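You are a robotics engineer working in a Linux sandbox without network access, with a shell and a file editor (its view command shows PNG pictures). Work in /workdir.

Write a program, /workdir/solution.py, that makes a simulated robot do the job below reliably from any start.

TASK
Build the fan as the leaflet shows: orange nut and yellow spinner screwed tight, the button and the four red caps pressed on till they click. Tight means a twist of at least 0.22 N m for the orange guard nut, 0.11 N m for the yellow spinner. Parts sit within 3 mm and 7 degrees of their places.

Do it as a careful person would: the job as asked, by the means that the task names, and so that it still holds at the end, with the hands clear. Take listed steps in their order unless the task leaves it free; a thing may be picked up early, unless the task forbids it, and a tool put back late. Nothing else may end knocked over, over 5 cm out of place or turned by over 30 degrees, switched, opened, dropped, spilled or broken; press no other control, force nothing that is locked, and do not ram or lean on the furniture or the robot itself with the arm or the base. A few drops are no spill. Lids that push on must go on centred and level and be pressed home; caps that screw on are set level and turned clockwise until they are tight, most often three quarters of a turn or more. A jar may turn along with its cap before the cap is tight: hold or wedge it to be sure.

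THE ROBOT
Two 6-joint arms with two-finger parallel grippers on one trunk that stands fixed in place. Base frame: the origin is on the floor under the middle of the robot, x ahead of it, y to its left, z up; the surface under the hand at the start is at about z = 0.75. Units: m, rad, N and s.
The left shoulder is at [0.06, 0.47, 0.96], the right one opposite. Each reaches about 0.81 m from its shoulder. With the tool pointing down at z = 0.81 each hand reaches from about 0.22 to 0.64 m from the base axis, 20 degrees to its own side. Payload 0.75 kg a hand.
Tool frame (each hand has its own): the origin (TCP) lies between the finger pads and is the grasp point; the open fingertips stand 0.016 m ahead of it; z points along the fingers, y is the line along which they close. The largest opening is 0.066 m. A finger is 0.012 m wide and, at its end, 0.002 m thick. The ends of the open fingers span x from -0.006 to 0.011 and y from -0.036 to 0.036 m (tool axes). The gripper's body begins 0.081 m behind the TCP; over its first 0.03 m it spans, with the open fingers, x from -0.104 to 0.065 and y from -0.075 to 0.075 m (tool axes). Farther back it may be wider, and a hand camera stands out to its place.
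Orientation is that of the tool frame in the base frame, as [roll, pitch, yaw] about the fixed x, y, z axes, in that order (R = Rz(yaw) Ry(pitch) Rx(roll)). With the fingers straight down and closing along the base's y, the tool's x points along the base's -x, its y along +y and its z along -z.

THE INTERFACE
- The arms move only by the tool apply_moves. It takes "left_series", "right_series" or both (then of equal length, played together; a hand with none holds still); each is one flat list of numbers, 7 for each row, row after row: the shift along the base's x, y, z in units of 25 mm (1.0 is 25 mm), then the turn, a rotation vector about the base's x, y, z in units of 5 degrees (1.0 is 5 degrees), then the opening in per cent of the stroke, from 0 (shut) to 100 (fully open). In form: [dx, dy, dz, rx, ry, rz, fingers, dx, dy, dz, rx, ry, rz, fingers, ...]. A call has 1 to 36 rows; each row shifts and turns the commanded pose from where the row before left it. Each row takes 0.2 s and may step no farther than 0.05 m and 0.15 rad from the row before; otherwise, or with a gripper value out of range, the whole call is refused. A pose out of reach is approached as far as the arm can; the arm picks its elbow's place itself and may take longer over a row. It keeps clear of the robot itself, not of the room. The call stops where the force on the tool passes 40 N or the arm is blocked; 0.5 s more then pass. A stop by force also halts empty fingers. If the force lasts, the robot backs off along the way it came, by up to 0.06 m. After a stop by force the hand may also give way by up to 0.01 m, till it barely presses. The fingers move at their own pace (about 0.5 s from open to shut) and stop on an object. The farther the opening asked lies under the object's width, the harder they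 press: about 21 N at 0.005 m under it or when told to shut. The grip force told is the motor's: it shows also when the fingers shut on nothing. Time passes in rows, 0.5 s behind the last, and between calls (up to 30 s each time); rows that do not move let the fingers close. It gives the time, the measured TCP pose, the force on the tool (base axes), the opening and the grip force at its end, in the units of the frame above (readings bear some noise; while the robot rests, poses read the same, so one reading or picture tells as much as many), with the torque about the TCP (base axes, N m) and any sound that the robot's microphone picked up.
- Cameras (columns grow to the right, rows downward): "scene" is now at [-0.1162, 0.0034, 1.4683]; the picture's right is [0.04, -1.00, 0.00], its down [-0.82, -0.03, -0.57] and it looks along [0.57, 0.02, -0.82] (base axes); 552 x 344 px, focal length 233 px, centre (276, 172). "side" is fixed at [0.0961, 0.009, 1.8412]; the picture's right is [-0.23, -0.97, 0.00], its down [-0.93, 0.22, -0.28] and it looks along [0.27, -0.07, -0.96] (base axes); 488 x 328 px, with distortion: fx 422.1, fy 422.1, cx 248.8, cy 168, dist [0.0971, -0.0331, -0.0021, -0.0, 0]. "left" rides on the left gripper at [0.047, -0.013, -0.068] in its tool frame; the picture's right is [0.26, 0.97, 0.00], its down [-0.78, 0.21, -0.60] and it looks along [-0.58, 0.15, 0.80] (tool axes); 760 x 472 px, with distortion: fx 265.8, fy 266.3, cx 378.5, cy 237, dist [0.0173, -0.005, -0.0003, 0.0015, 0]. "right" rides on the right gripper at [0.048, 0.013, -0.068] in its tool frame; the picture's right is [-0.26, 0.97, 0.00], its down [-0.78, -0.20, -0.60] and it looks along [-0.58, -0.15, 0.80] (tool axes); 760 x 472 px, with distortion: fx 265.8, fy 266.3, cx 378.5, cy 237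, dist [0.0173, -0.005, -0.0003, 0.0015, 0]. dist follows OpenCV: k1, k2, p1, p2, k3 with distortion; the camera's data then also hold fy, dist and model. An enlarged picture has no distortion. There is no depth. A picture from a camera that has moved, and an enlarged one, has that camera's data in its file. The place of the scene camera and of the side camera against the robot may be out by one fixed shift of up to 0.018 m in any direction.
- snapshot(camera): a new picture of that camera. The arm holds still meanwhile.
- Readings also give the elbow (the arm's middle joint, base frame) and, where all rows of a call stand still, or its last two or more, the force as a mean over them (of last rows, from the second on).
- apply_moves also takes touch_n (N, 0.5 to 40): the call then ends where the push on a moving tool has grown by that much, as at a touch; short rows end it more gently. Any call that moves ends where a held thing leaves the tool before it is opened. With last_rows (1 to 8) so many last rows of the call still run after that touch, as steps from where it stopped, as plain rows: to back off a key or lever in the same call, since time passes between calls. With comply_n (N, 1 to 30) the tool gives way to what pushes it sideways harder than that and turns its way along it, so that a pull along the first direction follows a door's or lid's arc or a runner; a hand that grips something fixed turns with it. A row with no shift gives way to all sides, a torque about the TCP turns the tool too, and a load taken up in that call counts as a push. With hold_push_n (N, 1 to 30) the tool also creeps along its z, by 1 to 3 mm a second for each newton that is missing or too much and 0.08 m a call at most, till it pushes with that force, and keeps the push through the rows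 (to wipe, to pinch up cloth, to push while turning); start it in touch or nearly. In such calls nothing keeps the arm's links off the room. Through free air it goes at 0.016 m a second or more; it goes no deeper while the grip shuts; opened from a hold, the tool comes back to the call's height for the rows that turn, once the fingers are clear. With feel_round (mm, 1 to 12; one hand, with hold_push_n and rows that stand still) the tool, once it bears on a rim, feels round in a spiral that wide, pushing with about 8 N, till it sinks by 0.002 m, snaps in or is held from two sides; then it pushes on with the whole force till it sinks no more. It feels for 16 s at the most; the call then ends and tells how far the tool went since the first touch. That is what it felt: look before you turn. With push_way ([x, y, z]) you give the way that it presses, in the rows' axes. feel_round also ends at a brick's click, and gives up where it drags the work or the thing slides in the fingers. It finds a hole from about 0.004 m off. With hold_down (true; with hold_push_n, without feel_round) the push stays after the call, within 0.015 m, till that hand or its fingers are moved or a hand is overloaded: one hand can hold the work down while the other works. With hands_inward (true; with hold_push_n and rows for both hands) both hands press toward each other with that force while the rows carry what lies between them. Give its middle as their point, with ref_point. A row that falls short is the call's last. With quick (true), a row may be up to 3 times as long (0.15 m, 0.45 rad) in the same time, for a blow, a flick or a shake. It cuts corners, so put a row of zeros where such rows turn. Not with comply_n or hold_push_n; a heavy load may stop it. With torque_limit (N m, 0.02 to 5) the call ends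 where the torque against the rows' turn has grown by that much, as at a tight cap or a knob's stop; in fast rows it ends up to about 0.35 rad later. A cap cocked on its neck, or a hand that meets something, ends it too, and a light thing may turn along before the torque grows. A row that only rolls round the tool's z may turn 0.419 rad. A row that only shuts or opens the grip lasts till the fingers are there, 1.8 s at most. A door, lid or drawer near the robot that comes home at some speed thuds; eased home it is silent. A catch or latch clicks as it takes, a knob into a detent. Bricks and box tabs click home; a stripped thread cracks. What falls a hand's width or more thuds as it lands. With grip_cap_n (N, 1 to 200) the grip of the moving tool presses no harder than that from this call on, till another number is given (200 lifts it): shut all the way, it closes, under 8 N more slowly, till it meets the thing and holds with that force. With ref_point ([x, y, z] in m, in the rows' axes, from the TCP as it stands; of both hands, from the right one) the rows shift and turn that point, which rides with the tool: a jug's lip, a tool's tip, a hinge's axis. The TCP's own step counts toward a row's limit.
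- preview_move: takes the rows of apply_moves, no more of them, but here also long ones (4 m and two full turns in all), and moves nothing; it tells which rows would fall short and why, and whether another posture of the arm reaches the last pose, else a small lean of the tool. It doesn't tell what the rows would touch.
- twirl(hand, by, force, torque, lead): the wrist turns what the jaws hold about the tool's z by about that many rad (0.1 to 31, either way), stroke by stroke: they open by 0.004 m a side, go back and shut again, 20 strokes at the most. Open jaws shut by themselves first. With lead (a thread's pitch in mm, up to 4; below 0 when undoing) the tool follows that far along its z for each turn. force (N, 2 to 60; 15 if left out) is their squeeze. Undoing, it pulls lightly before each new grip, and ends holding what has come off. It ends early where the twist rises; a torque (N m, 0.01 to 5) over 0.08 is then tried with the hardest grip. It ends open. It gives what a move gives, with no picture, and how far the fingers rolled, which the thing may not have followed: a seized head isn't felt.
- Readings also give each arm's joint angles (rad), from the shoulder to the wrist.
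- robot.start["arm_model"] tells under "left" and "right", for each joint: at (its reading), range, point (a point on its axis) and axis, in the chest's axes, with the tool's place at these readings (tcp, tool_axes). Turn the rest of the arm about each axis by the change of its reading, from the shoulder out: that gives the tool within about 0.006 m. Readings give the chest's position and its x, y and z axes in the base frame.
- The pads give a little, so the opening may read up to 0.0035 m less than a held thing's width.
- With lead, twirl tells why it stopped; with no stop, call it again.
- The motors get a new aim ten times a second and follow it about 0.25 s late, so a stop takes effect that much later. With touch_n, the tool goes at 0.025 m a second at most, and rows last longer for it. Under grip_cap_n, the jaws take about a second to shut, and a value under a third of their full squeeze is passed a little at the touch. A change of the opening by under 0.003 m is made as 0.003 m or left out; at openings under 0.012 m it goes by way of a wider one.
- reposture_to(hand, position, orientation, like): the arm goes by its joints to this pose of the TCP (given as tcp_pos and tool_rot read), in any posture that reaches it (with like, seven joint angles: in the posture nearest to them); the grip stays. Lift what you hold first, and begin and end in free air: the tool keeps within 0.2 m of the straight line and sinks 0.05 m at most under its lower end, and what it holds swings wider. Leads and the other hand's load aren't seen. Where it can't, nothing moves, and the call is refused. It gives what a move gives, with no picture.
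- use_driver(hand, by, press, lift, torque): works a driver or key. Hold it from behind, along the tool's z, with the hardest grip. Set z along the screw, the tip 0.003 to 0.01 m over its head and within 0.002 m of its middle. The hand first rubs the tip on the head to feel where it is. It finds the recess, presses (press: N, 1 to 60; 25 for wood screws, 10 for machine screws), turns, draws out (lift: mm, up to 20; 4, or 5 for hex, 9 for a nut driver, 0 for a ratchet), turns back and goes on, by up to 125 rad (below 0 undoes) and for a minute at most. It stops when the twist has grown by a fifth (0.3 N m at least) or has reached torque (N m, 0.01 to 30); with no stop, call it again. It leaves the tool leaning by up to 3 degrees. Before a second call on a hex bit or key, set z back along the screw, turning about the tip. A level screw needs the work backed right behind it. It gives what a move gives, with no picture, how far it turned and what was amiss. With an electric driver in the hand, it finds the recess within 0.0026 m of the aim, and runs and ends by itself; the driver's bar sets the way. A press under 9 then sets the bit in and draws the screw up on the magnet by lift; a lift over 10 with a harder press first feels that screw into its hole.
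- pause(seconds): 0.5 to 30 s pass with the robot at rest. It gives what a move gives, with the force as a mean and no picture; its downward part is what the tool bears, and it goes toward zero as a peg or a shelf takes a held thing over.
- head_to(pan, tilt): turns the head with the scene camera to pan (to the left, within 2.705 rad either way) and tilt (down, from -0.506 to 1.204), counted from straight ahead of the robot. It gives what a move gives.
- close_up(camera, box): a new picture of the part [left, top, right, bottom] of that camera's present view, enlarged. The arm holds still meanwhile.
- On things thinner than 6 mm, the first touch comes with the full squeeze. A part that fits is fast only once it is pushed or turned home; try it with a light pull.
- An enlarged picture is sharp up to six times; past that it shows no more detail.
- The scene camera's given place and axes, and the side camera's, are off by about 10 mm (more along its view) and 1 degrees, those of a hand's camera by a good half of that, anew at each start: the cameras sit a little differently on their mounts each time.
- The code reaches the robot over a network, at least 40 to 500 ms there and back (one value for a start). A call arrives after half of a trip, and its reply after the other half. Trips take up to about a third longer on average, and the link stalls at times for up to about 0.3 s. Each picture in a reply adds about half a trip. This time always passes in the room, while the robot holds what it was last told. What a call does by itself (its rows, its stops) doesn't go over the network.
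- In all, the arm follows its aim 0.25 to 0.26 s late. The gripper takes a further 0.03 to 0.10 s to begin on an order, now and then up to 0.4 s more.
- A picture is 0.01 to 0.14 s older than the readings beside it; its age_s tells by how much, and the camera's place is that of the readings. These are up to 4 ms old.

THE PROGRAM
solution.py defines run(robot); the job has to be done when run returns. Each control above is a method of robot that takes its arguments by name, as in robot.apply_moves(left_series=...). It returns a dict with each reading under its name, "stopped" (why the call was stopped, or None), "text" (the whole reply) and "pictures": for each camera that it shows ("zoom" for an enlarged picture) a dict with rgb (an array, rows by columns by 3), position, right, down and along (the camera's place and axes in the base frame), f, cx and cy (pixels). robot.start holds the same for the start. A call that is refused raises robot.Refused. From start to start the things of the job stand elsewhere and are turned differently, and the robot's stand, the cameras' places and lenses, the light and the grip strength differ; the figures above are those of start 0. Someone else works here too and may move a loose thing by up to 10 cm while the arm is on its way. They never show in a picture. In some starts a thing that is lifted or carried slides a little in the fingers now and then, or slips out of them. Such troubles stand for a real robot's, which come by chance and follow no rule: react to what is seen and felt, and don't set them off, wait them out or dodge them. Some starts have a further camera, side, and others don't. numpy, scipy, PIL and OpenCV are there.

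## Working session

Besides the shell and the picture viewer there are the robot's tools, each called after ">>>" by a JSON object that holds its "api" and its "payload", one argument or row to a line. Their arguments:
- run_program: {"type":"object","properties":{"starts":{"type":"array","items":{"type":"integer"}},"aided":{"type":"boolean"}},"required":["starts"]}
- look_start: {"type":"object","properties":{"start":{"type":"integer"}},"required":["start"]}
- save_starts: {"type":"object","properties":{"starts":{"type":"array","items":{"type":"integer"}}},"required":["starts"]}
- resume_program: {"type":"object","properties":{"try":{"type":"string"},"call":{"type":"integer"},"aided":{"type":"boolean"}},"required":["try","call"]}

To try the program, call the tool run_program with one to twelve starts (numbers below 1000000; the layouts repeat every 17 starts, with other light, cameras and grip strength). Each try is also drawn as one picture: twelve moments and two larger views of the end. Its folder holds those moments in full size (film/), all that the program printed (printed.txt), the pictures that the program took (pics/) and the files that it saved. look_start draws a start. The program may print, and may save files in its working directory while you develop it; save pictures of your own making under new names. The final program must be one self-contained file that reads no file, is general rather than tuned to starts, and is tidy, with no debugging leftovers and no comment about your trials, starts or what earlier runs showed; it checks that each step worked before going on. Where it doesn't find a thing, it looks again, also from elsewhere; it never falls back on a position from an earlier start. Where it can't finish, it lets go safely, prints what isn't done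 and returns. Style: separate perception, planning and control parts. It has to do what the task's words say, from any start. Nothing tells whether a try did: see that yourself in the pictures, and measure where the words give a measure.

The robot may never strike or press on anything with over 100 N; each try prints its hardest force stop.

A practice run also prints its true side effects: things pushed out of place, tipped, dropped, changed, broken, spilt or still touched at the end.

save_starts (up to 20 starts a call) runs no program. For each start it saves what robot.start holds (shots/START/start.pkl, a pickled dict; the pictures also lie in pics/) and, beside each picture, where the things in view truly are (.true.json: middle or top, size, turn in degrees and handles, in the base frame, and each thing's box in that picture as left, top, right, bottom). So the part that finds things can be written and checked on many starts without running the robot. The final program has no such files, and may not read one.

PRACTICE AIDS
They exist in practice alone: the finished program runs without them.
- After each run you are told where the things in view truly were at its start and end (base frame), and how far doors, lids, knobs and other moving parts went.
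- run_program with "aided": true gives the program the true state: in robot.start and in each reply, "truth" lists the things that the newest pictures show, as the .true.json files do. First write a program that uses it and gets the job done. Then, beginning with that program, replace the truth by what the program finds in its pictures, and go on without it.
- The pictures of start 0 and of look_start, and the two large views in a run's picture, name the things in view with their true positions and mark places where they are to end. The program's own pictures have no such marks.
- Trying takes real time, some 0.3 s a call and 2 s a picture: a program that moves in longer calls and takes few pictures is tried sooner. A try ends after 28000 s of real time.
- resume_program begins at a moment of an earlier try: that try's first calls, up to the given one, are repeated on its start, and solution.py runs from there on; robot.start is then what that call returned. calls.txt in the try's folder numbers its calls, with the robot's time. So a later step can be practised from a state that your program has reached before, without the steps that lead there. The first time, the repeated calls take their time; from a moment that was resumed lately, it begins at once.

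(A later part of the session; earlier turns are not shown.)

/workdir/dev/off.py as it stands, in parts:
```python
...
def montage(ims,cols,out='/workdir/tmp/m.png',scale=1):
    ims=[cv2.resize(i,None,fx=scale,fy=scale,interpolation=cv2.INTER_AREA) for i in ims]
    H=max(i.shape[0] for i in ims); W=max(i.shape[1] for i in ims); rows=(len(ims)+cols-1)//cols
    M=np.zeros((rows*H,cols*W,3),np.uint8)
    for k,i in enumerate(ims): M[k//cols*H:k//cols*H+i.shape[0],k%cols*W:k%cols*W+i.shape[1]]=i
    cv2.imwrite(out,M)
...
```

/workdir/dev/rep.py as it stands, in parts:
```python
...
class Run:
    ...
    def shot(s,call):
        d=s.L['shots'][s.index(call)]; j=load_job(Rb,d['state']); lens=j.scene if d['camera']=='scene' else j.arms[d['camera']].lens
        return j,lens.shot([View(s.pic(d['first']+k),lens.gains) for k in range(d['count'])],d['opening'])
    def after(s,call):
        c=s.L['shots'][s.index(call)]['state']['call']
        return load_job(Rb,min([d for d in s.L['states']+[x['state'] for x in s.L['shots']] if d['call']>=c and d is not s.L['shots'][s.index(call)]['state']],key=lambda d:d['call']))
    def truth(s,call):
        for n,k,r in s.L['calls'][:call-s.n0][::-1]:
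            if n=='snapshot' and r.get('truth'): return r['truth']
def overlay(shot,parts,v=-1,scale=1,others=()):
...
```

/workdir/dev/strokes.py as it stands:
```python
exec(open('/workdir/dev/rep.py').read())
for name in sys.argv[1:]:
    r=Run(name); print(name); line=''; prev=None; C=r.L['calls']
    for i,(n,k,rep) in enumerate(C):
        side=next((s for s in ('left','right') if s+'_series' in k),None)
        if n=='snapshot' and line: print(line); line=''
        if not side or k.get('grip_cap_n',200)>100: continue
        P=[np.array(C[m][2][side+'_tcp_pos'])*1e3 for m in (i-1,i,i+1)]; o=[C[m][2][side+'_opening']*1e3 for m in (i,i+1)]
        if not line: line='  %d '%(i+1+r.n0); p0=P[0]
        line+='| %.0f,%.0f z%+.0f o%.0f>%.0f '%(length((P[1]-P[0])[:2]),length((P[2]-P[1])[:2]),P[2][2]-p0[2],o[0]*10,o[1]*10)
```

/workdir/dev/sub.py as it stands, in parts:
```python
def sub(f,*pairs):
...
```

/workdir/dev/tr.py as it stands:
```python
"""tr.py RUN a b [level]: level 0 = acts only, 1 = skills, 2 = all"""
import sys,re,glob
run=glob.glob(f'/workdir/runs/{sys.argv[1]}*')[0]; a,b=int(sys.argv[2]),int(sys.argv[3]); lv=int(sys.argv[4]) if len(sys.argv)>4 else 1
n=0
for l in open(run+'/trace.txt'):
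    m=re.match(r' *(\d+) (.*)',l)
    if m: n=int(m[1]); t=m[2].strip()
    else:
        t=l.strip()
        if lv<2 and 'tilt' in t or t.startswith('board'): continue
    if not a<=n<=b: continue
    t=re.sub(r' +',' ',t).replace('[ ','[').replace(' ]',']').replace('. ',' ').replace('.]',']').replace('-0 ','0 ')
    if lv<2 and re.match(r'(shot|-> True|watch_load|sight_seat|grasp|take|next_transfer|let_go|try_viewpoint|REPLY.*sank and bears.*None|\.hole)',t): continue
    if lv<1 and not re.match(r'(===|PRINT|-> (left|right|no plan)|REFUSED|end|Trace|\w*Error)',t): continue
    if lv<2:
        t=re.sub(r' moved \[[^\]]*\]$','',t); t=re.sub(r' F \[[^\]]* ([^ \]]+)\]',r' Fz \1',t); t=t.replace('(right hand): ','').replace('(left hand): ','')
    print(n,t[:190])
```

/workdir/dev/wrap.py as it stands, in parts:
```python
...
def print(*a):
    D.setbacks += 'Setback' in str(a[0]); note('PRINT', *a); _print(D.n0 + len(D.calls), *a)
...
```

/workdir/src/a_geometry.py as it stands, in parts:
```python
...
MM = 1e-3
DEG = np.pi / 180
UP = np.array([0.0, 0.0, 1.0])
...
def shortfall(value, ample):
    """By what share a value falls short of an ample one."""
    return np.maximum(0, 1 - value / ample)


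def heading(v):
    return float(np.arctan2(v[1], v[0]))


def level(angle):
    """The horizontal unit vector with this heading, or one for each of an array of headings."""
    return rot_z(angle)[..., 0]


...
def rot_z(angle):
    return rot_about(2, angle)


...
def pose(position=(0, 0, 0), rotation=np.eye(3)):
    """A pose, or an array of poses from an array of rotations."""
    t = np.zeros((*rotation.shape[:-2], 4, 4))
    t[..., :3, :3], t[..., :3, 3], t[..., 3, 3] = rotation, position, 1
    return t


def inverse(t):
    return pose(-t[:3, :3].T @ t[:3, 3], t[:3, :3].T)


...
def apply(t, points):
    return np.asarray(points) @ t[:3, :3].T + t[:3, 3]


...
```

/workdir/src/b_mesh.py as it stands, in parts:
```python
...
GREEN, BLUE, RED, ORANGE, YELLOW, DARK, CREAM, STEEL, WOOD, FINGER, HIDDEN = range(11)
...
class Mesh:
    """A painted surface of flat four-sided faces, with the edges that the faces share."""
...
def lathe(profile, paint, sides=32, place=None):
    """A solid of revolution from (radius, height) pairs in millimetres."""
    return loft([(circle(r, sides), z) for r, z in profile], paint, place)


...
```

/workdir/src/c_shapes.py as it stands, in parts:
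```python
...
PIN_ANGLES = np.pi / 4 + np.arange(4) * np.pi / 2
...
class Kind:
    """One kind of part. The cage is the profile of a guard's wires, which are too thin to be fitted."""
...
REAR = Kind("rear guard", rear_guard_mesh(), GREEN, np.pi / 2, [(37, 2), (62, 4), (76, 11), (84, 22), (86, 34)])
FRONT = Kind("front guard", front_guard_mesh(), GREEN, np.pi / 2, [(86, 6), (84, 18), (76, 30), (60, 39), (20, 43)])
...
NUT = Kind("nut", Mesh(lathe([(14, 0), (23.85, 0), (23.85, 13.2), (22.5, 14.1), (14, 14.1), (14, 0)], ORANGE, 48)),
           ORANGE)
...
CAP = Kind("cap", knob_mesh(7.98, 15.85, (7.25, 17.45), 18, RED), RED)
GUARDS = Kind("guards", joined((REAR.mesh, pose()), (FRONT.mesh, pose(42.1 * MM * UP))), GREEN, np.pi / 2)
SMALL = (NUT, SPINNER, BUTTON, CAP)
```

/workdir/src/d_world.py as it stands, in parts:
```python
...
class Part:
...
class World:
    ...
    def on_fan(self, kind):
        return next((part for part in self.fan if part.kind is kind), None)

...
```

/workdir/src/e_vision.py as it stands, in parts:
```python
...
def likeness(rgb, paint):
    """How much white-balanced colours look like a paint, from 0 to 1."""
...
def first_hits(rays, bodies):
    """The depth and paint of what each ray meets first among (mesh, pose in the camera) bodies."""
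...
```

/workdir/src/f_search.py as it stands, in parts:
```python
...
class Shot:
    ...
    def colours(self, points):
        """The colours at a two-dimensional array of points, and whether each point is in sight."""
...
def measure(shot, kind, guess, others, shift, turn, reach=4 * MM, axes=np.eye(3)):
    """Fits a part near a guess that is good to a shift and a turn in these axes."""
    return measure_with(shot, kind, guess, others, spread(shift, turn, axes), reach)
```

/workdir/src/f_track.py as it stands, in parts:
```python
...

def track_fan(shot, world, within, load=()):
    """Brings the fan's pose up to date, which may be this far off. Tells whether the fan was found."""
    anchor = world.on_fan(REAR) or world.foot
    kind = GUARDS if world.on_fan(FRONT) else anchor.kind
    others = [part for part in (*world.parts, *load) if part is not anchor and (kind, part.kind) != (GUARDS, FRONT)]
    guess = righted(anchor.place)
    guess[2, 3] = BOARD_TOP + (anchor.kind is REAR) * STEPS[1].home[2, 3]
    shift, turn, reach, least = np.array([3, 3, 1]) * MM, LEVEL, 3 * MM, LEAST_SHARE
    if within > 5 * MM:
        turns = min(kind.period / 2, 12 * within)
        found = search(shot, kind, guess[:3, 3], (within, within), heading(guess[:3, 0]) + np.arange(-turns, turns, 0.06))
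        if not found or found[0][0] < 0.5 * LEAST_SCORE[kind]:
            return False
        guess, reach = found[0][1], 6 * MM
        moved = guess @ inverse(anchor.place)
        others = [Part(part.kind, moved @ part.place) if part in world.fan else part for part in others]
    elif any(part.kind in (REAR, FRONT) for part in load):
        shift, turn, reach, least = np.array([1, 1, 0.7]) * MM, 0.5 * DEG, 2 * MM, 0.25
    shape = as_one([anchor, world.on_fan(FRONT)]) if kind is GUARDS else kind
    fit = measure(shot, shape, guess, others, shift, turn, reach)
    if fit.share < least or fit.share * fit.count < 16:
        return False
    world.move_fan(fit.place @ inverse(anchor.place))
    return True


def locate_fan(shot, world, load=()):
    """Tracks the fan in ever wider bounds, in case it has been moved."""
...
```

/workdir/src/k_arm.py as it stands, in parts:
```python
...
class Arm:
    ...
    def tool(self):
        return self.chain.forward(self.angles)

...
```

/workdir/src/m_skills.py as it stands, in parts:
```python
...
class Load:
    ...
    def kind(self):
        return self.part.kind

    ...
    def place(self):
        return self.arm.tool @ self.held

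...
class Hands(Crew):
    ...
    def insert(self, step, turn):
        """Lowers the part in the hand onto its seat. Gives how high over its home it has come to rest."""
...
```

View /workdir/tmp/m.png

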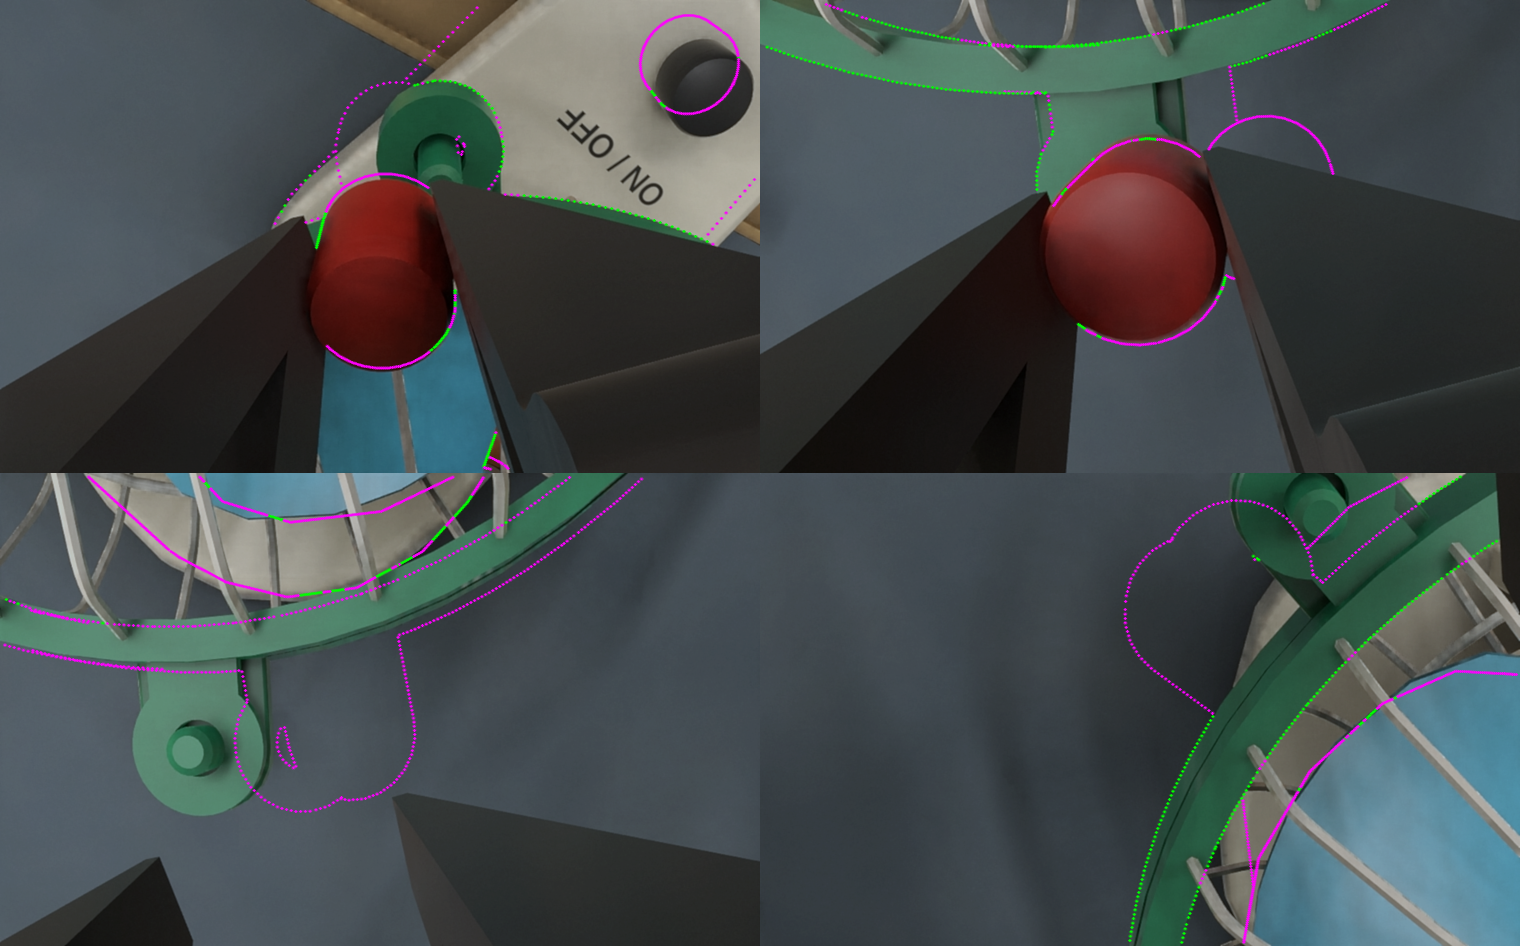

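```bash
cd /workdir; grep -h "slipped\|left the tool" runs/05*/printed.txt | cut -c1-120 | sort | uniq -c | head -20; python dev/strokes.py 058_start0 058_start1 058_start3 058_start4 058_start5 058_start6 058_start7 058_start8 | cut -c1-230; python dev/tr.py 056_start0 0 900 0 | grep -n "screw\|tighten" | head
```

```text
      1 115 Setback: the right arm stopped: stopped in row 7 (right hand): the held thing left the tool; the commanded pose is n
      1 423 Setback: the right arm stopped: stopped in row 12 (right hand): the held thing left the tool; the commanded pose is 
      1 449 Setback: the right arm stopped: stopped in row 11 (right hand): the held thing left the tool; the commanded pose is 
      1 491 Setback: the right arm stopped: stopped in row 13 (right hand): the held thing left the tool; the commanded pose is 
      1 511 Setback: the left arm stopped: stopped in row 34 (left hand): the held thing left the tool; the commanded pose is no
      1 550 Setback: the right arm stopped: stopped in row 6 (right hand): the held thing left the tool; the commanded pose is n
      1 577 Setback: the right arm stopped: stopped in row 6 (right hand): the held thing left the tool; the commanded pose is n
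058_start0
  328 | 1,0 z+0 o476>476 | 1,1 z+2 o476>476 | 0,1 z+2 o473>462 | 0,1 z+2 o465>462 | 1,1 z+2 o465>465 | 0,1 z+3 o469>469 
  368 | 1,0 z-0 o473>473 
  480 | 3,8 z+3 o266>248 | 0,1 z+3 o266>248 | 4,9 z+10 o266>119 
  519 | 2,0 z-0 o248>248 | 1,1 z+1 o266>266 | 0,1 z-0 o252>252 | 0,1 z+1 o266>266 | 1,4 z+4 o262>238 | 7,6 z+2 o266>262 | 4,7 z+2 o262>140 
058_start1
  403 | 2,1 z+0 o461>461 | 1,1 z-0 o461>461 | 1,2 z+0 o462>462 | 1,2 z+1 o467>467 | 1,2 z+1 o471>471 | 1,1 z+1 o476>474 | 1,2 z+1 o474>474 
  556 | 1,4 z-0 o262>247 | 3,0 z+0 o265>265 
  577 | 1,1 z-1 o262>253 | 0,0 z-0 o262>262 | 1,1 z-0 o265>264 | 1,1 z-0 o264>262 | 1,1 z+0 o267>265 
058_start3
  300 | 0,1 z+1 o462>462 | 0,0 z+3 o468>468 
  320 | 1,2 z+1 o472>463 | 1,1 z+1 o469>468 | 1,0 z+1 o470>468 | 2,1 z+2 o472>473 | 2,0 z+2 o475>475 
  464 | 1,1 z+0 o253>251 | 1,1 z-0 o266>267 | 2,1 z+0 o258>251 | 1,2 z+1 o265>266 | 2,1 z+1 o263>263 | 1,3 z+1 o262>262 | 1,1 z+1 o267>262 
058_start4
  323 | 1,2 z-0 o474>474 | 1,1 z-1 o470>462 | 0,1 z-1 o462>462 | 1,1 z-0 o466>462 | 2,1 z-0 o470>470 | 1,1 z-1 o474>474 | 2,1 z-1 o474>474 
058_start5
  349 | 2,1 z+1 o462>462 | 1,1 z+2 o464>462 
  368 | 1,0 z-0 o466>464 
  402 | 1,4 z+1 o467>462 | 2,1 z+1 o464>464 | 2,2 z+1 o466>462 | 2,2 z+1 o466>466 | 1,25 z+4 o469>265 
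058_start6
  245 | 2,1 z-0 o476>465 | 2,3 z+0 o461>461 | 2,2 z+1 o463>461 
  269 | 1,0 z+0 o465>464 | 0,0 z+1 o467>465 | 1,3 z+2 o467>467 | 0,1 z+2 o471>471 
  394 | 2,0 z+0 o268>263 
  407 | 2,1 z-0 o254>254 | 3,2 z-0 o267>267 | 3,1 z-0 o263>264 | 3,2 z+0 o265>264 | 3,1 z-0 o261>263 | 2,0 z-0 o261>263 
058_start7
  423 | 1,2 z-0 o475>475 | 1,2 z+0 o469>472 | 1,2 z+0 o465>462 | 1,2 z+1 o462>459 | 1,0 z+1 o462>462 | 0,0 z+2 o465>465 | 0,1 z+2 o469>465 
058_start8
  353 | 1,1 z+0 o462>461 | 1,1 z+1 o461>461 | 0,1 z+1 o466>462 | 0,1 z+0 o467>467 | 1,0 z-0 o473>473 | 1,0 z-0 o474>474 | 1,1 z-1 o474>474 
  497 | 0,2 z+0 o253>252 
  513 | 2,1 z+0 o265>265 | 1,1 z+0 o262>262 | 1,1 z-1 o264>264 | 1,2 z+1 o262>262 
  565 | 0,1 z+1 o260>260 
```

```bash
cd /workdir; cat src/e_vision.py | sed -n 1,240p
```

```text
# ======================================================================================
# Perception: pictures, paints and the fitting of shapes to edges
# ======================================================================================

MAT_COLOUR = np.array([85.0, 95.0, 103.0])
RIBBED = (ORANGE, YELLOW)       # the paints of the parts that have fine ribs, which their shapes leave out


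class View:
    """A picture as a pinhole camera took it. Camera axes: x right, y down, z along the view."""

    def __init__(self, picture, gains=1.0):
        self.f, self.centre = picture["f"], np.array([picture["cx"], picture["cy"]]) - 0.5
        rgb = picture["rgb"]
        if "dist" in picture:
            lens = np.array([[self.f, 0, self.centre[0]], [0, picture["fy"], self.centre[1]], [0, 0, 1]])
            pinhole = lens.copy()
            pinhole[1, 1] = self.f
            maps = cv2.initUndistortRectifyMap(lens, np.asarray(picture["dist"], float), None, pinhole,
                                               rgb.shape[1::-1], cv2.CV_32F)
            rgb = cv2.remap(rgb, *maps, cv2.INTER_CUBIC, borderMode=cv2.BORDER_REPLICATE)
        self.rgb = (rgb * gains).astype(np.float32)
        self.size = np.array(rgb.shape[1::-1])
        axes = np.stack([picture["right"], picture["down"], picture["along"]], 1)
        self.told = pose(picture["position"], Rotation.from_matrix(axes).as_matrix())

    def project(self, points):
        return points[..., :2] / np.maximum(points[..., 2:], 1e-4) * self.f + self.centre

    def rays(self, pixels):
        flat = (np.asarray(pixels, float) - self.centre) / self.f
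        return np.concatenate([flat, np.ones_like(flat[..., :1])], -1)

    def inside(self, pixels, margin=0):
        return ((pixels >= margin) & (pixels <= self.size - 1 - margin)).all(-1)

    def box_around(self, points):
        """The box, shaped like the picture, that holds these points; no smaller than is worth enlarging."""
        pixels = self.project(points)
        low, high = pixels.min(0), pixels.max(0)
        half = np.clip(((high - low) / self.size).max(), 1 / 6, 0.99) * self.size / 2
        middle = np.clip((low + high) / 2, half, self.size - half)
        return [int(x) for x in (*(middle - half), *(middle + half))]

    def colours(self, pixels):
        """The colours at a two-dimensional array of pixels."""
        return cv2.remap(self.rgb, pixels.astype(np.float32), None, cv2.INTER_LINEAR,
                         borderMode=cv2.BORDER_REPLICATE)


def likeness(rgb, paint):
    """How much white-balanced colours look like a paint, from 0 to 1."""
    logs = np.log(rgb + 10)
    u, v = logs[..., 0] - logs[..., 1], logs[..., 2] - logs[..., 1]
    if paint == GREEN:
        score = np.minimum((-u - 0.08) / 0.35, (0.04 - v) / 0.2)
    elif paint == BLUE:
        score = np.minimum((-u - 0.18) / 0.3, (v + 0.08) / 0.12)
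    elif paint == RED:
        score = np.minimum((u - 0.28) / 0.4, (v + 0.6) / 0.25)
    elif paint == ORANGE:
        score = np.minimum((u - 0.3) / 0.17, (-v - 0.35) / 0.3)
    elif paint == YELLOW:
        score = np.minimum((-v - 0.45) / 0.35, (0.48 - u) / 0.12)
    elif paint == WOOD:
        score = np.minimum((u - 0.08) / 0.12, (-v - 0.15) / 0.15)
    elif paint == CREAM:
        light = rgb.mean(-1)
        score = np.maximum((light - 110) / 60, np.minimum((u - v + 0.1) / 0.18, (light - 40) / 30))
        score = np.minimum(score, (0.36 - np.hypot(u - 0.03, v + 0.05)) / 0.12)
    else:
        score = np.minimum((92 - rgb.max(-1)) / 45, (0.45 - np.hypot(u, v)) / 0.2)
    return np.clip(score, 0, 1)


def first_hits(rays, bodies):
    """The depth and paint of what each ray meets first among (mesh, pose in the camera) bodies."""
    depth, paint = np.full(len(rays), np.inf), np.full(len(rays), BACKDROP)
    rays32 = rays.astype(np.float32)
    for mesh, place in bodies:
        eye = inverse(place)[:3, 3]
        facing = np.flatnonzero(np.sum((eye - mesh.centres) * mesh.normals, 1) > 0)
        quads = apply(place, mesh.points)[mesh.faces[facing]]
        walls = unit(np.cross(quads, np.roll(quads, -1, 1))).astype(np.float32)
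        within = rays32 @ walls[:, 0].T <= 1e-6
        for k in (1, 2, 3):
            within &= rays32 @ walls[:, k].T <= 1e-6
        r, q = np.nonzero(within)
        normals = mesh.normals[facing[q]] @ place[:3, :3].T
        reach = np.sum(normals * quads[q, 0], 1) / np.minimum(np.sum(normals * rays[r], 1), -1e-9)
        reach[reach <= 0] = np.inf
        np.minimum.at(depth, r, reach)
        nearest = np.isfinite(reach) & (reach == depth[r])
        paint[r[nearest]] = mesh.paints[facing[q[nearest]]]
    return depth, paint


@dataclass
class Outline:
    """Points on the visible paint borders of a shape in one view."""
    view: View
    edges: np.ndarray       # the mesh edge of each point, running with the shape on its left
    along: np.ndarray       # where on that edge, from 0 to 1
    inner: np.ndarray       # the paint on the shape's side
    outer: np.ndarray       # the paint beyond

    def locate(self, mesh, place):
        """The points in the camera frame, their pixels and the outward normals in the picture."""
        start, end = (apply(place, mesh.points[self.edges[:, k]]) for k in (0, 1))
        points = start + self.along[:, None] * (end - start)
        pixels = self.view.project(points)
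        way = unit(self.view.project(points + 1e-4 * unit(end - start)) - pixels)
        return points, pixels, np.stack([-way[:, 1], way[:, 0]], 1)

    def only(self, keep):
        return Outline(self.view, self.edges[keep], self.along[keep], self.inner[keep], self.outer[keep])


def outline_of(view, mesh, place, others=(), most=500, gap=2.0):
    """Samples the borders of a shape that should show in a view, given the other bodies there."""
    eye = inverse(place)[:3, 3]
    facing = np.sum((eye - mesh.centres) * mesh.normals, 1) > 0
    edges = np.vstack([mesh.edges, mesh.edges[:, [1, 0, 3, 2]]])
    left, right = mesh.paints[edges[:, 2]], mesh.paints[edges[:, 3]]
    edges = edges[facing[edges[:, 2]] & (left != HIDDEN) & (~facing[edges[:, 3]] | (left < right))]
    ends = apply(place, mesh.points)[edges[:, :2]]
    pixels = view.project(ends)
    near = (ends[..., 2].min(1) > 0.01) & (pixels.max(1) > 0).all(1) & (pixels.min(1) < view.size).all(1)
    edges, spans = edges[near], np.linalg.norm(pixels[near, 1] - pixels[near, 0], axis=1)
    total = np.r_[0, np.cumsum(spans)]
    marks = np.arange(0.5, total[-1], max(2.0, total[-1] / most))
    which = np.searchsorted(total, marks, side="right") - 1
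    inner = mesh.paints[edges[which, 2]]
    outline = Outline(view, edges[which], (marks - total[which]) / spans[which], inner, inner)
    points, pixels, normals = outline.locate(mesh, place)
    probes = np.vstack([pixels - 0.3 * normals, pixels + gap * normals])
    depth, paint = (a.reshape(2, -1) for a in first_hits(view.rays(probes), [(mesh, place), *others]))
    outline.outer = paint[1]
    clear = (depth[1] > points[:, 2] - 2 * MM) & (paint[0] == inner)
    clear &= ~(np.isin(inner, (STEEL, CREAM)) & np.isin(paint[1], (STEEL, CREAM)) | (inner == STEEL) & (paint[1] == BACKDROP))
    return outline.only(clear & (paint[1] != inner) & (paint[1] < FINGER) & view.inside(pixels, 3))


def find_edges(outline, pixels, normals, reach):
    """Searches across an outline; gives each edge's offset in pixels and how clear it is."""
    steps = np.arange(-reach - 5, reach + 6)
    line = pixels[:, None] + steps[None, :, None] * normals[:, None]
    side = (normals[:, ::-1] * [1, -1])[:, None]
    rgb = sum(outline.view.colours(line + k * side) for k in (-1.2, 0, 1.2)) / 3
    belongs = np.zeros(rgb.shape[:2])
    for inner, outer in set(zip(outline.inner, outline.outer)):
        rows = (outline.inner == inner) & (outline.outer == outer)
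        if inner in (DARK, FINGER) and outer in (BACKDROP, CREAM):
            belongs[rows] = -np.log(rgb[rows].max(-1) + 10) / 0.5
        elif inner in (CREAM, STEEL) and outer != BACKDROP:
            belongs[rows] = 1 - likeness(rgb[rows], outer)
        else:
            belongs[rows] = likeness(rgb[rows], inner)
    mean = (belongs[:, :-1] + belongs[:, 1:]) / 2
    fall = np.minimum(mean[:, 2:-7] - mean[:, 7:-2], 1) * outline.view.inside(line[:, 5:-5], 3)
    change = np.linalg.norm(rgb[:, 2:] - rgb[:, :-2], axis=2)
    near = steps[5:-5] / (reach + 1)
    best = np.argmax(fall * (1 - 0.5 * near ** 2) * np.sqrt(change[:, 4:-4]), 1)
    rows = np.arange(len(best))[:, None]
    window = best[:, None] + 5 + np.arange(-3, 4)
    contrast = rgb[rows[:, 0], window[:, -1]] - rgb[rows[:, 0], window[:, 0]]
    slope = np.einsum("nkc,nc->nk", rgb[rows, window + 1] - rgb[rows, window - 1], unit(contrast))
    slope = np.maximum(slope - 0.3 * slope.max(1, keepdims=True), 0) + 1e-6
    offset = np.sum(slope * steps[window], 1) / slope.sum(1)
    return offset, np.clip((fall[rows[:, 0], best] - 0.2) / 0.4, 0, 1)


@dataclass
class Fit:
    """A shape's pose, and how well the pictures bear it out."""
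    place: np.ndarray
    cover: np.ndarray       # the covariance of a step that nudges the pose
    share: float            # the share of the expected outline that was found in place
    count: int              # the number of outline points found in place

    def moved(self, frame):
        """The same fit in another frame, given the pose of its present frame in that one."""
        turn = np.kron(np.eye(2), frame[:3, :3])
        return Fit(frame @ self.place, turn @ self.cover @ turn.T, self.share, self.count)


def spread(shift, turn, axes=np.eye(3)):
    """A pose covariance from the standard deviations along and about axes, one for each or one for all."""
    roots = np.kron(np.eye(2), axes) * np.r_[np.ones(3) * shift, np.ones(3) * turn]
    return roots @ roots.T


def edge_terms(outline, mesh, place, targets):
    """How far an outline lies from its edges, the slope of that, and its noise, all in pixels."""
    points, pixels, normals = outline.locate(mesh, place)
    scale = outline.view.f / points[:, 2]
    way = np.c_[normals, -np.sum(normals * points[:, :2], 1) / points[:, 2]] * scale[:, None]
    slope = np.c_[way, np.cross(points - place[:3, 3], way)]
    roughness = np.where(np.isin(outline.inner, RIBBED), 0.2 * MM, 0.07 * MM)
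    return np.sum((targets - pixels) * normals, 1), slope, np.hypot(0.35, roughness * scale)


def fit_shape(views, mesh, guess, cover, others=(), reach=4 * MM, start=None):
    """Fits a shape to the edges in views taken from one place; the guess and its covariance are the prior.

    A seventh unknown lets all edges lie a little outside or inside the outline, so that size says little of range.
    """
    prior, place = np.eye(7), guess if start is None else start
    prior[:6, :6] = np.linalg.inv(cover)
    normal, swell, share, count = prior, 0.0, 0.0, 0
    reaches = [reach, reach] + [reach / 2 ** k for k in range(1, 6) if reach / 2 ** k > 0.6 * MM] + [0.6 * MM] * 2
    for reach in reaches:
        found = []
        for view in views:
            outline = outline_of(view, mesh, place, others)
            if len(outline.edges) > 5:
                points, pixels, normals = outline.locate(mesh, place)
                span = int(np.clip(reach * view.f / np.median(points[:, 2]), 2, 70))
                offset, clear = find_edges(outline, pixels, normals, span)
                found.append((outline, pixels + offset[:, None] * normals, clear, np.full(len(clear), span)))
        if not found:
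            return Fit(place, cover, 0.0, 0)
        clear, spans = (np.concatenate([f[k] for f in found]) for k in (2, 3))
        for narrowing in (1.0, 0.6, 0.35, 0.2, 0.2):
            terms = [edge_terms(outline, mesh, place, targets) for outline, targets, _, _ in found]
            miss, slope, noise = (np.concatenate(t) for t in zip(*terms))
            miss, slope = miss - swell * noise, np.c_[slope, noise]
            width = np.maximum(1.5 * noise, spans * narrowing * 0.5)
            weight = clear / (1 + (miss / width) ** 2) ** 2 / noise ** 2 * min(1, 120 / len(miss))
            normal = slope.T @ (slope * weight[:, None]) + prior
            step = np.linalg.solve(normal, slope.T @ (weight * miss) + prior @ np.r_[difference(guess, place), -swell])
            place, swell = nudged(place, step[:6]), swell + step[6]
        good = (clear > 0.3) & (np.abs(miss) < 3 * noise)
        share, count = float(good.mean()), int(good.sum())
    return Fit(place, np.linalg.inv(normal)[:6, :6], share, count)
```

```bash
cd /workdir; cat dev/sub.py; python - <<'E'
import sys; sys.path.insert(0,'dev')
from sub import sub
sub('f_track',
('''def track_fan(shot, world, within, load=()):''','''def lug_turn(shot, place, others):
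    """The turn about its axis that brings the rear guard's lugs to where a shot shows them."""
    angles = np.arange(720) * 0.5 * DEG
    points = apply(place, np.array([[radius * MM * level(a) + 41 * MM * UP for a in angles] for radius in (96, 99, 102)]))
    rgb, seen = shot.colours(points)
    rays = apply(inverse(shot.camera), points).reshape(-1, 3)
    bodies = shot.bodies([Part(DRUM, place), *(part for part in others if part.kind in (REAR, FRONT))])
    seen &= np.isinf(first_hits(rays / rays[:, 2:], bodies)[0]).reshape(seen.shape)
    votes = (np.minimum(3 * likeness(rgb, GREEN) + likeness(rgb, RED) - 1, 1) * seen).sum(0)
    turns = angles[:180] - np.pi / 4
    off_lug = np.abs((angles - turns[:, None]) % (np.pi / 2) - PIN_ANGLES[0])
    return turns[np.argmax(shortfall(off_lug, 7 * DEG) @ votes - 15 * np.abs(turns))]


def track_fan(shot, world, within, load=()):'''),
('''    fit = measure(shot, shape, guess, others, shift, turn, reach)
    if fit.share < least''','''    fit = measure(shot, shape, guess, others, shift, turn, reach)
    yaw = lug_turn(shot, fit.place, others) if anchor.kind is REAR else 0
    if abs(yaw) > 1 * DEG:
        turned = fit.place @ pose(rotation=rot_z(yaw))
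        others = [Part(part.kind, turned @ inverse(guess) @ part.place) if part.kind is CAP and part in world.fan else part
                  for part in others]
        fit = max(fit, measure(shot, shape, turned, others, shift, turn, reach), key=lambda fit: fit.share)
    if fit.share < least'''))
sub('c_shapes',('''SMALL = (NUT''','''DRUM = Kind("guards without lugs",
            Mesh(lathe([(0, 0), (62, 0), (88, 33.8), (88, 48.1), (20, 60), (20, 98), (0, 98)], HIDDEN, 48)), GREEN)
SMALL = (NUT'''))
E
cat > dev/y1.py <<'E'
exec(open('/workdir/dev/rep.py').read())
np.set_printoptions(precision=1,suppress=True,linewidth=200)
import time
for name in sys.argv[1:]:
    r=Run(name); line=''
    for d in r.L['shots']:
        w=d['state']['world']
        if not w or not any(i==1 for i,_ in w['fitted']): continue
        c=d['state']['call']; j,shot=r.shot(c); t=[x for x in r.truth(c) or [] if x['name']=='rear guard']
        if not t: continue
        load=[j.load.part] if j.load else []
        if j.load:
            j2=r.after(c)
            if j2.load: j.load.part.place=shot.tool@j2.load.held
        w=j.world; err=lambda: (heading(w.on_fan(REAR).place[:3,0])/DEG-t[0]['yaw']+45)%90-45
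        e0=err(); y=lug_turn(shot,w.on_fan(REAR).place,w.loose+load); t0=time.time(); ok=track_fan(shot,w,4*MM,load)
        print(name[-1],c,d['camera'][0],load[0].kind.name[:5] if load else '-','%.1f lug %.1f -> %.1f %s'%(e0,y/DEG,err(),'' if ok else 'FAIL'),end=' | ')
    print()
E
cat dev/off.py | head -20; python dev/y1.py 058_start6 058_start0
```

```text
def sub(f,*pairs):
    f='/workdir/'+(f if '.' in f else 'src/'+f+'.py'); s=open(f).read()
    for a,b in pairs:
        if isinstance(a,tuple):
            i=s.index(a[0]); j=s.index(a[1],i) if a[1] else len(s); s=s[:i]+b+s[j:]
        else:
            assert a in s,(f,a); s=s.replace(a,b)
    open(f,'w').write(s)
import sys,pickle,glob,json,os,time
for f in sorted(glob.glob('/workdir/src/[a-z]_*.py')):
    exec(compile(open(f).read(),f,'exec'))
np.set_printoptions(precision=3,suppress=True,linewidth=200)
def draw(view,items,scale=1):
    im=np.clip(view.rgb,0,255).astype(np.uint8)[:,:,::-1].copy()
    im=cv2.resize(im,None,fx=scale,fy=scale,interpolation=cv2.INTER_CUBIC)
    for px,col in items:
        for p in px:
            if np.abs(p).max()<5000: cv2.circle(im,tuple(np.round(((p+.5)*scale-.5)*16).astype(int).tolist()),14,col,-1,cv2.LINE_AA,4)
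    return im
def montage(ims,cols,out='/workdir/tmp/m.png',scale=1):
    ims=[cv2.resize(i,None,fx=scale,fy=scale,interpolation=cv2.INTER_AREA) for i in ims]
    H=max(i.shape[0] for i in ims); W=max(i.shape[1] for i in ims); rows=(len(ims)+cols-1)//cols
    M=np.zeros((rows*H,cols*W,3),np.uint8)
    for k,i in enumerate(ims): M[k//cols*H:k//cols*H+i.shape[0],k%cols*W:k%cols*W+i.shape[1]]=i
    cv2.imwrite(out,M)
def load_views(run,gains):
    st,log=pickle.load(open(run+'/log.pkl','rb')); out=[]; last=st; 
    for n,k,r in log:
6 195 l - -1.1 lug 0.0 -> -0.9  | 6 199 r - -0.8 lug 0.0 -> -0.8 FAIL | 6 210 r nut -0.8 lug 0.0 -> -0.8 FAIL | 6 213 r nut -0.8 lug 0.0 -> -0.9  | 6 221 r nut -0.9 lug 0.0 -> -1.0  | 6 231 r - 1.0 lug -3.0 -> -0.1  | 6 235 r - -0.1 lug 0.0 -> 0.0  | 6 261 r - 3.0 lug -3.5 -> -0.1  | 6 315 r - 5.9 lug -8.0 -> -0.4  | 6 318 l - 7.0 lug -43.0 -> 0.3  | 6 327 l prope 7.0 lug 0.0 -> 1.2  | 6 329 l prope 7.0 lug -28.0 -> -21.6  | 6 335 l prope 5.2 lug -5.5 -> -0.5  | 6 344 l - 5.6 lug -6.0 -> -0.5  | 6 349 r - 5.5 lug 0.0 -> 5.5 FAIL | 6 359 r spinn 5.5 lug 0.0 -> 5.5 FAIL | 6 362 r spinn 5.5 lug -6.0 -> -0.4  | 6 370 r spinn 5.0 lug -5.5 -> -0.4  | 6 381 r - 5.7 lug -6.0 -> -0.2  | 6 385 r - 5.5 lug -6.0 -> -0.2  | 6 400 r - 4.8 lug -5.0 -> -0.1  | 6 438 r - 2.3 lug -3.5 -> -1.0  | 6 472 r - 4.7 lug -5.0 -> -0.5  | 6 474 r - 3.6 lug 0.0 -> 3.6 FAIL | 6 484 r front 3.6 lug 0.0 -> 3.6 FAIL | 6 486 r front 3.6 lug -3.5 -> -0.6  | 6 493 r front 3.3 lug -5.0 -> -0.5  | 6 504 r - 3.3 lug -3.0 -> 0.5  | 6 508 r - 3.1 lug 0.0 -> 3.1 FAIL | 6 520 r cap 3.1 lug 0.0 -> 3.1 FAIL | 6 523 r cap 3.1 lug -3.5 -> -0.1  | 6 531 r cap 3.6 lug -3.5 -> -0.2  | 6 548 r cap 2.1 lug -3.5 -> -0.8  | 6 558 r - 2.6 lug -5.0 -> 2.7  | 6 562 r - 2.7 lug -3.5 -> 2.7  | 6 567 s -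 2.7 lug -4.0 -> -0.9  | 6 569 r - 2.2 lug 0.0 -> 3.5  | 6 571 r - 2.2 lug -1.5 -> -1.1  | 6 574 l - 2.2 lug -3.0 -> 0.0  | 6 576 l - 2.2 lug 0.0 -> 2.2 FAIL | 6 579 r - 2.2 lug -6.0 -> -1.1  | 6 581 r - 2.2 lug -3.0 -> -1.0  | 6 584 l - 2.2 lug -3.5 -> 2.2  | 6 586 l - 2.2 lug 0.0 -> 2.2 FAIL | 6 589 r - 2.2 lug 0.0 -> 2.2 FAIL | 6 591 r - 2.2 lug -3.0 -> 2.4  | 6 594 l - 2.2 lug -5.5 -> 1.6  | 6 596 l - 2.2 lug -3.5 -> -1.3  | 6 600 r - 2.2 lug 0.0 -> 2.2 FAIL | 6 611 r cap 2.2 lug 0.0 -> 2.2 FAIL | 6 615 r cap 2.2 lug -2.5 -> -1.1  | 6 623 r cap 2.3 lug -3.0 -> 1.6  | 6 635 r - 1.5 lug -3.0 -> -1.3  | 6 639 r - 1.4 lug 0.0 -> 1.4 FAIL | 6 650 r cap 1.4 lug 0.0 -> 1.4 FAIL | 6 653 r cap 1.4 lug -4.0 -> -1.6  | 6 662 r cap 2.3 lug -5.5 -> 2.4  | 6 675 r - 6.4 lug -8.5 -> -1.1  | 6 679 r - 10.1 lug -10.5 -> -0.6  | 6 684 s - 10.3 lug -11.0 -> -0.4  | 6 686 r - 7.8 lug 0.0 -> 8.7  | 6 688 r - 7.8 lug -5.5 -> 2.9  | 6 691 l - 7.8 lug -7.5 -> 0.7  | 6 693 l - 7.8 lug 0.0 -> 7.8 FAIL | 6 696 r - 7.8 lug -10.5 -> 0.4  | 6 698 r - 7.8 lug -8.0 -> -0.7  | 6 701 l - 7.8 lug -8.5 -> 0.7  | 6 703 l - 7.8 lug 0.0 -> 7.8 FAIL | 6 706 r - 7.8 lug 0.0 -> 7.8 FAIL | 6 708 r - 7.8 lug -8.5 -> -0.5  | 6 711 r - 7.8 lug -1.5 -> 10.9  | 6 714 r - 7.8 lug -1.5 -> 11.5  | 6 717 r - 7.8 lug -4.5 -> 7.8 FAIL | 6 722 s - 7.8 lug -8.5 -> -0.5  | 6 724 r - 8.0 lug 0.0 -> 11.6  | 6 726 r - 8.0 lug -5.5 -> 3.0  | 6 729 l - 8.0 lug -8.5 -> -0.5  | 6 731 l - 8.0 lug 0.0 -> 8.0 FAIL | 6 734 r - 8.0 lug -11.0 -> 0.4  | 6 736 r - 8.0 lug -8.0 -> -0.7  | 6 739 l - 8.0 lug -9.5 -> -0.2  | 6 741 l - 8.0 lug 0.0 -> 8.0 FAIL | 6 744 r - 8.0 lug 0.0 -> 8.0 FAIL | 6 746 r - 8.0 lug -9.0 -> -0.6  | 6 750 r - 8.0 lug -5.5 -> 8.0 FAIL | 
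0 277 l - 0.6 lug 1.0 -> 0.9  | 0 281 r - 0.9 lug 0.0 -> 0.9 FAIL | 0 293 r nut 0.9 lug 0.0 -> 0.9 FAIL | 0 296 r nut 0.9 lug 0.0 -> 0.7  | 0 305 r nut 0.7 lug 0.0 -> 0.6  | 0 316 r - 0.6 lug 0.0 -> 0.6  | 0 320 r - 0.6 lug 0.0 -> 0.6  | 0 359 r - 2.6 lug -1.5 -> 1.0  | 0 397 r - 2.0 lug -1.5 -> 0.6  | 0 400 l - 0.6 lug 0.0 -> 1.0  | 0 410 l prope 0.6 lug 0.0 -> 0.6  | 0 412 l prope 0.6 lug -3.5 -> 0.8  | 0 416 l prope 0.8 lug -1.0 -> 0.7  | 0 427 l - 0.7 lug 0.0 -> 0.8  | 0 432 r - 0.8 lug 0.0 -> 0.8 FAIL | 0 443 r spinn 0.8 lug 0.0 -> 0.8 FAIL | 0 446 r spinn 0.8 lug 0.5 -> 0.6  | 0 455 r spinn 0.6 lug -1.0 -> 0.7  | 0 465 r - 0.7 lug 0.0 -> 0.6  | 0 469 r - 0.6 lug 0.0 -> 0.7  | 0 501 s - 13.7 lug -13.0 -> 0.6  | 0 504 r - 10.6 lug -10.0 -> 0.5  | 0 508 r - 9.8 lug -9.0 -> 0.6  | 0 560 s - 15.0 lug -13.5 -> 1.2  | 0 563 r - 12.0 lug -11.0 -> 1.1  | 0 567 r - 11.5 lug -10.5 -> 1.3  | 
```

```bash
cd /workdir; cat > dev/y2.py <<'E'
exec(open('/workdir/dev/rep.py').read())
r=Run(sys.argv[1]); ims=[]
for c in map(int,sys.argv[2:]):
    j,shot=r.shot(c); w=j.world; load=[j.load.part] if j.load else []
    if j.load: j.load.part.place=shot.tool@r.after(c).load.held
    old=measure
    def measure(*a,**k):
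        f=old(*a,**k); print(c,'%.2f/%d'%(f.share,f.count),f.place[:3,3]*1e3,heading(a[2][:3,0])/DEG,heading(f.place[:3,0])/DEG); fits.append(f); kinds.append(a[1]); return f
    fits=[]; kinds=[]; track_fan(shot,w,4*MM,load); measure=old
    ims.append(overlay(shot,[Part(kinds[-1],fits[-1].place)],0,1,load)); ims.append(overlay(shot,[Part(kinds[-1],fits[-1].place)],-1,1,load))
montage(ims,2 if len(ims)<5 else 3,scale=1 if len(ims)<5 else .7)
E
python dev/y2.py 058_start6 562 662 623
```

```text
562 0.69/221 [349.275 -72.223 851.908] 170.67177742283758 170.68877136535582
562 0.62/201 [349.302 -72.076 851.553] 167.18879465840047 166.26538029626195Traceback (most recent call last):
  File "/workdir/dev/y2.py", line 5, in <module>
    if j.load: j.load.part.place=shot.tool@r.after(c).load.held
                                           ^^^^^^^^^^^^^^^^^^^^
AttributeError: 'NoneType' object has no attribute 'held'
```

View /workdir/tmp/m.png

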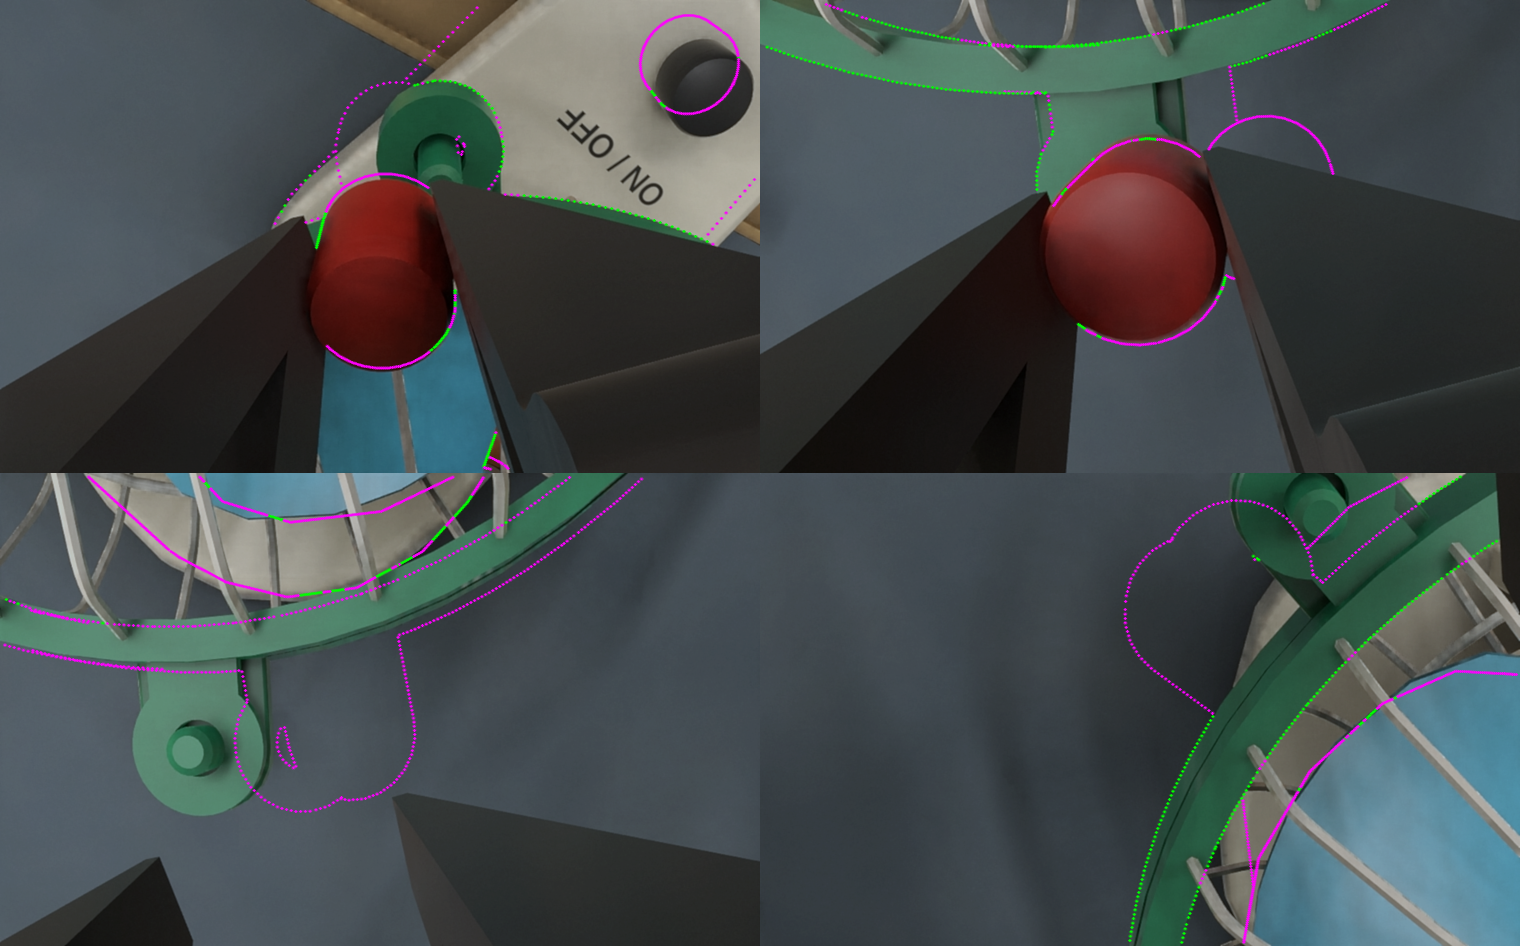

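```bash
cd /workdir; python - <<'E'
import sys; sys.path.insert(0,'dev')
from sub import sub
sub('f_track',
('''    bodies = shot.bodies([Part(DRUM, place), *(part for part in others if part.kind in (REAR, FRONT))])
''','''    bodies = shot.bodies([Part(DRUM, place), *others])
'''),
('''lug_turn(shot, fit.place, others) if''','''lug_turn(shot, fit.place, [*world.loose, *load]) if'''))
sub('dev/y1.py',("        w=j.world; err","        w=j.world\n        if w.on_fan(FRONT): f=w.on_fan(FRONT); e=heading((inverse(w.on_fan(REAR).place)@f.place)[:3,0]); f.place=f.place@pose(rotation=rot_z(-((e+np.pi/4)%(np.pi/2)-np.pi/4)))\n        err"),
("        print(name[-1],c,","        if ok and abs(err())>1.7: print(name[-1],c,"))
E
python dev/y1.py 058_start6 058_start1 058_start3 058_start4 058_start5 058_start7 058_start8
```

```text
6 686 r - 7.8 lug 0.0 -> 7.8  | 6 711 r - 7.8 lug -1.5 -> 9.0  | 6 714 r - 7.8 lug -1.5 -> 10.9  | 6 724 r - 8.0 lug 0.0 -> 6.1  | 

3 400 l prope 6.8 lug 0.0 -> 6.5  | 3 530 r front 7.7 lug -1.5 -> 7.0  | 3 566 r - 7.3 lug -2.5 -> 7.5  | 3 615 l - 0.4 lug 7.5 -> 6.3  | 
```

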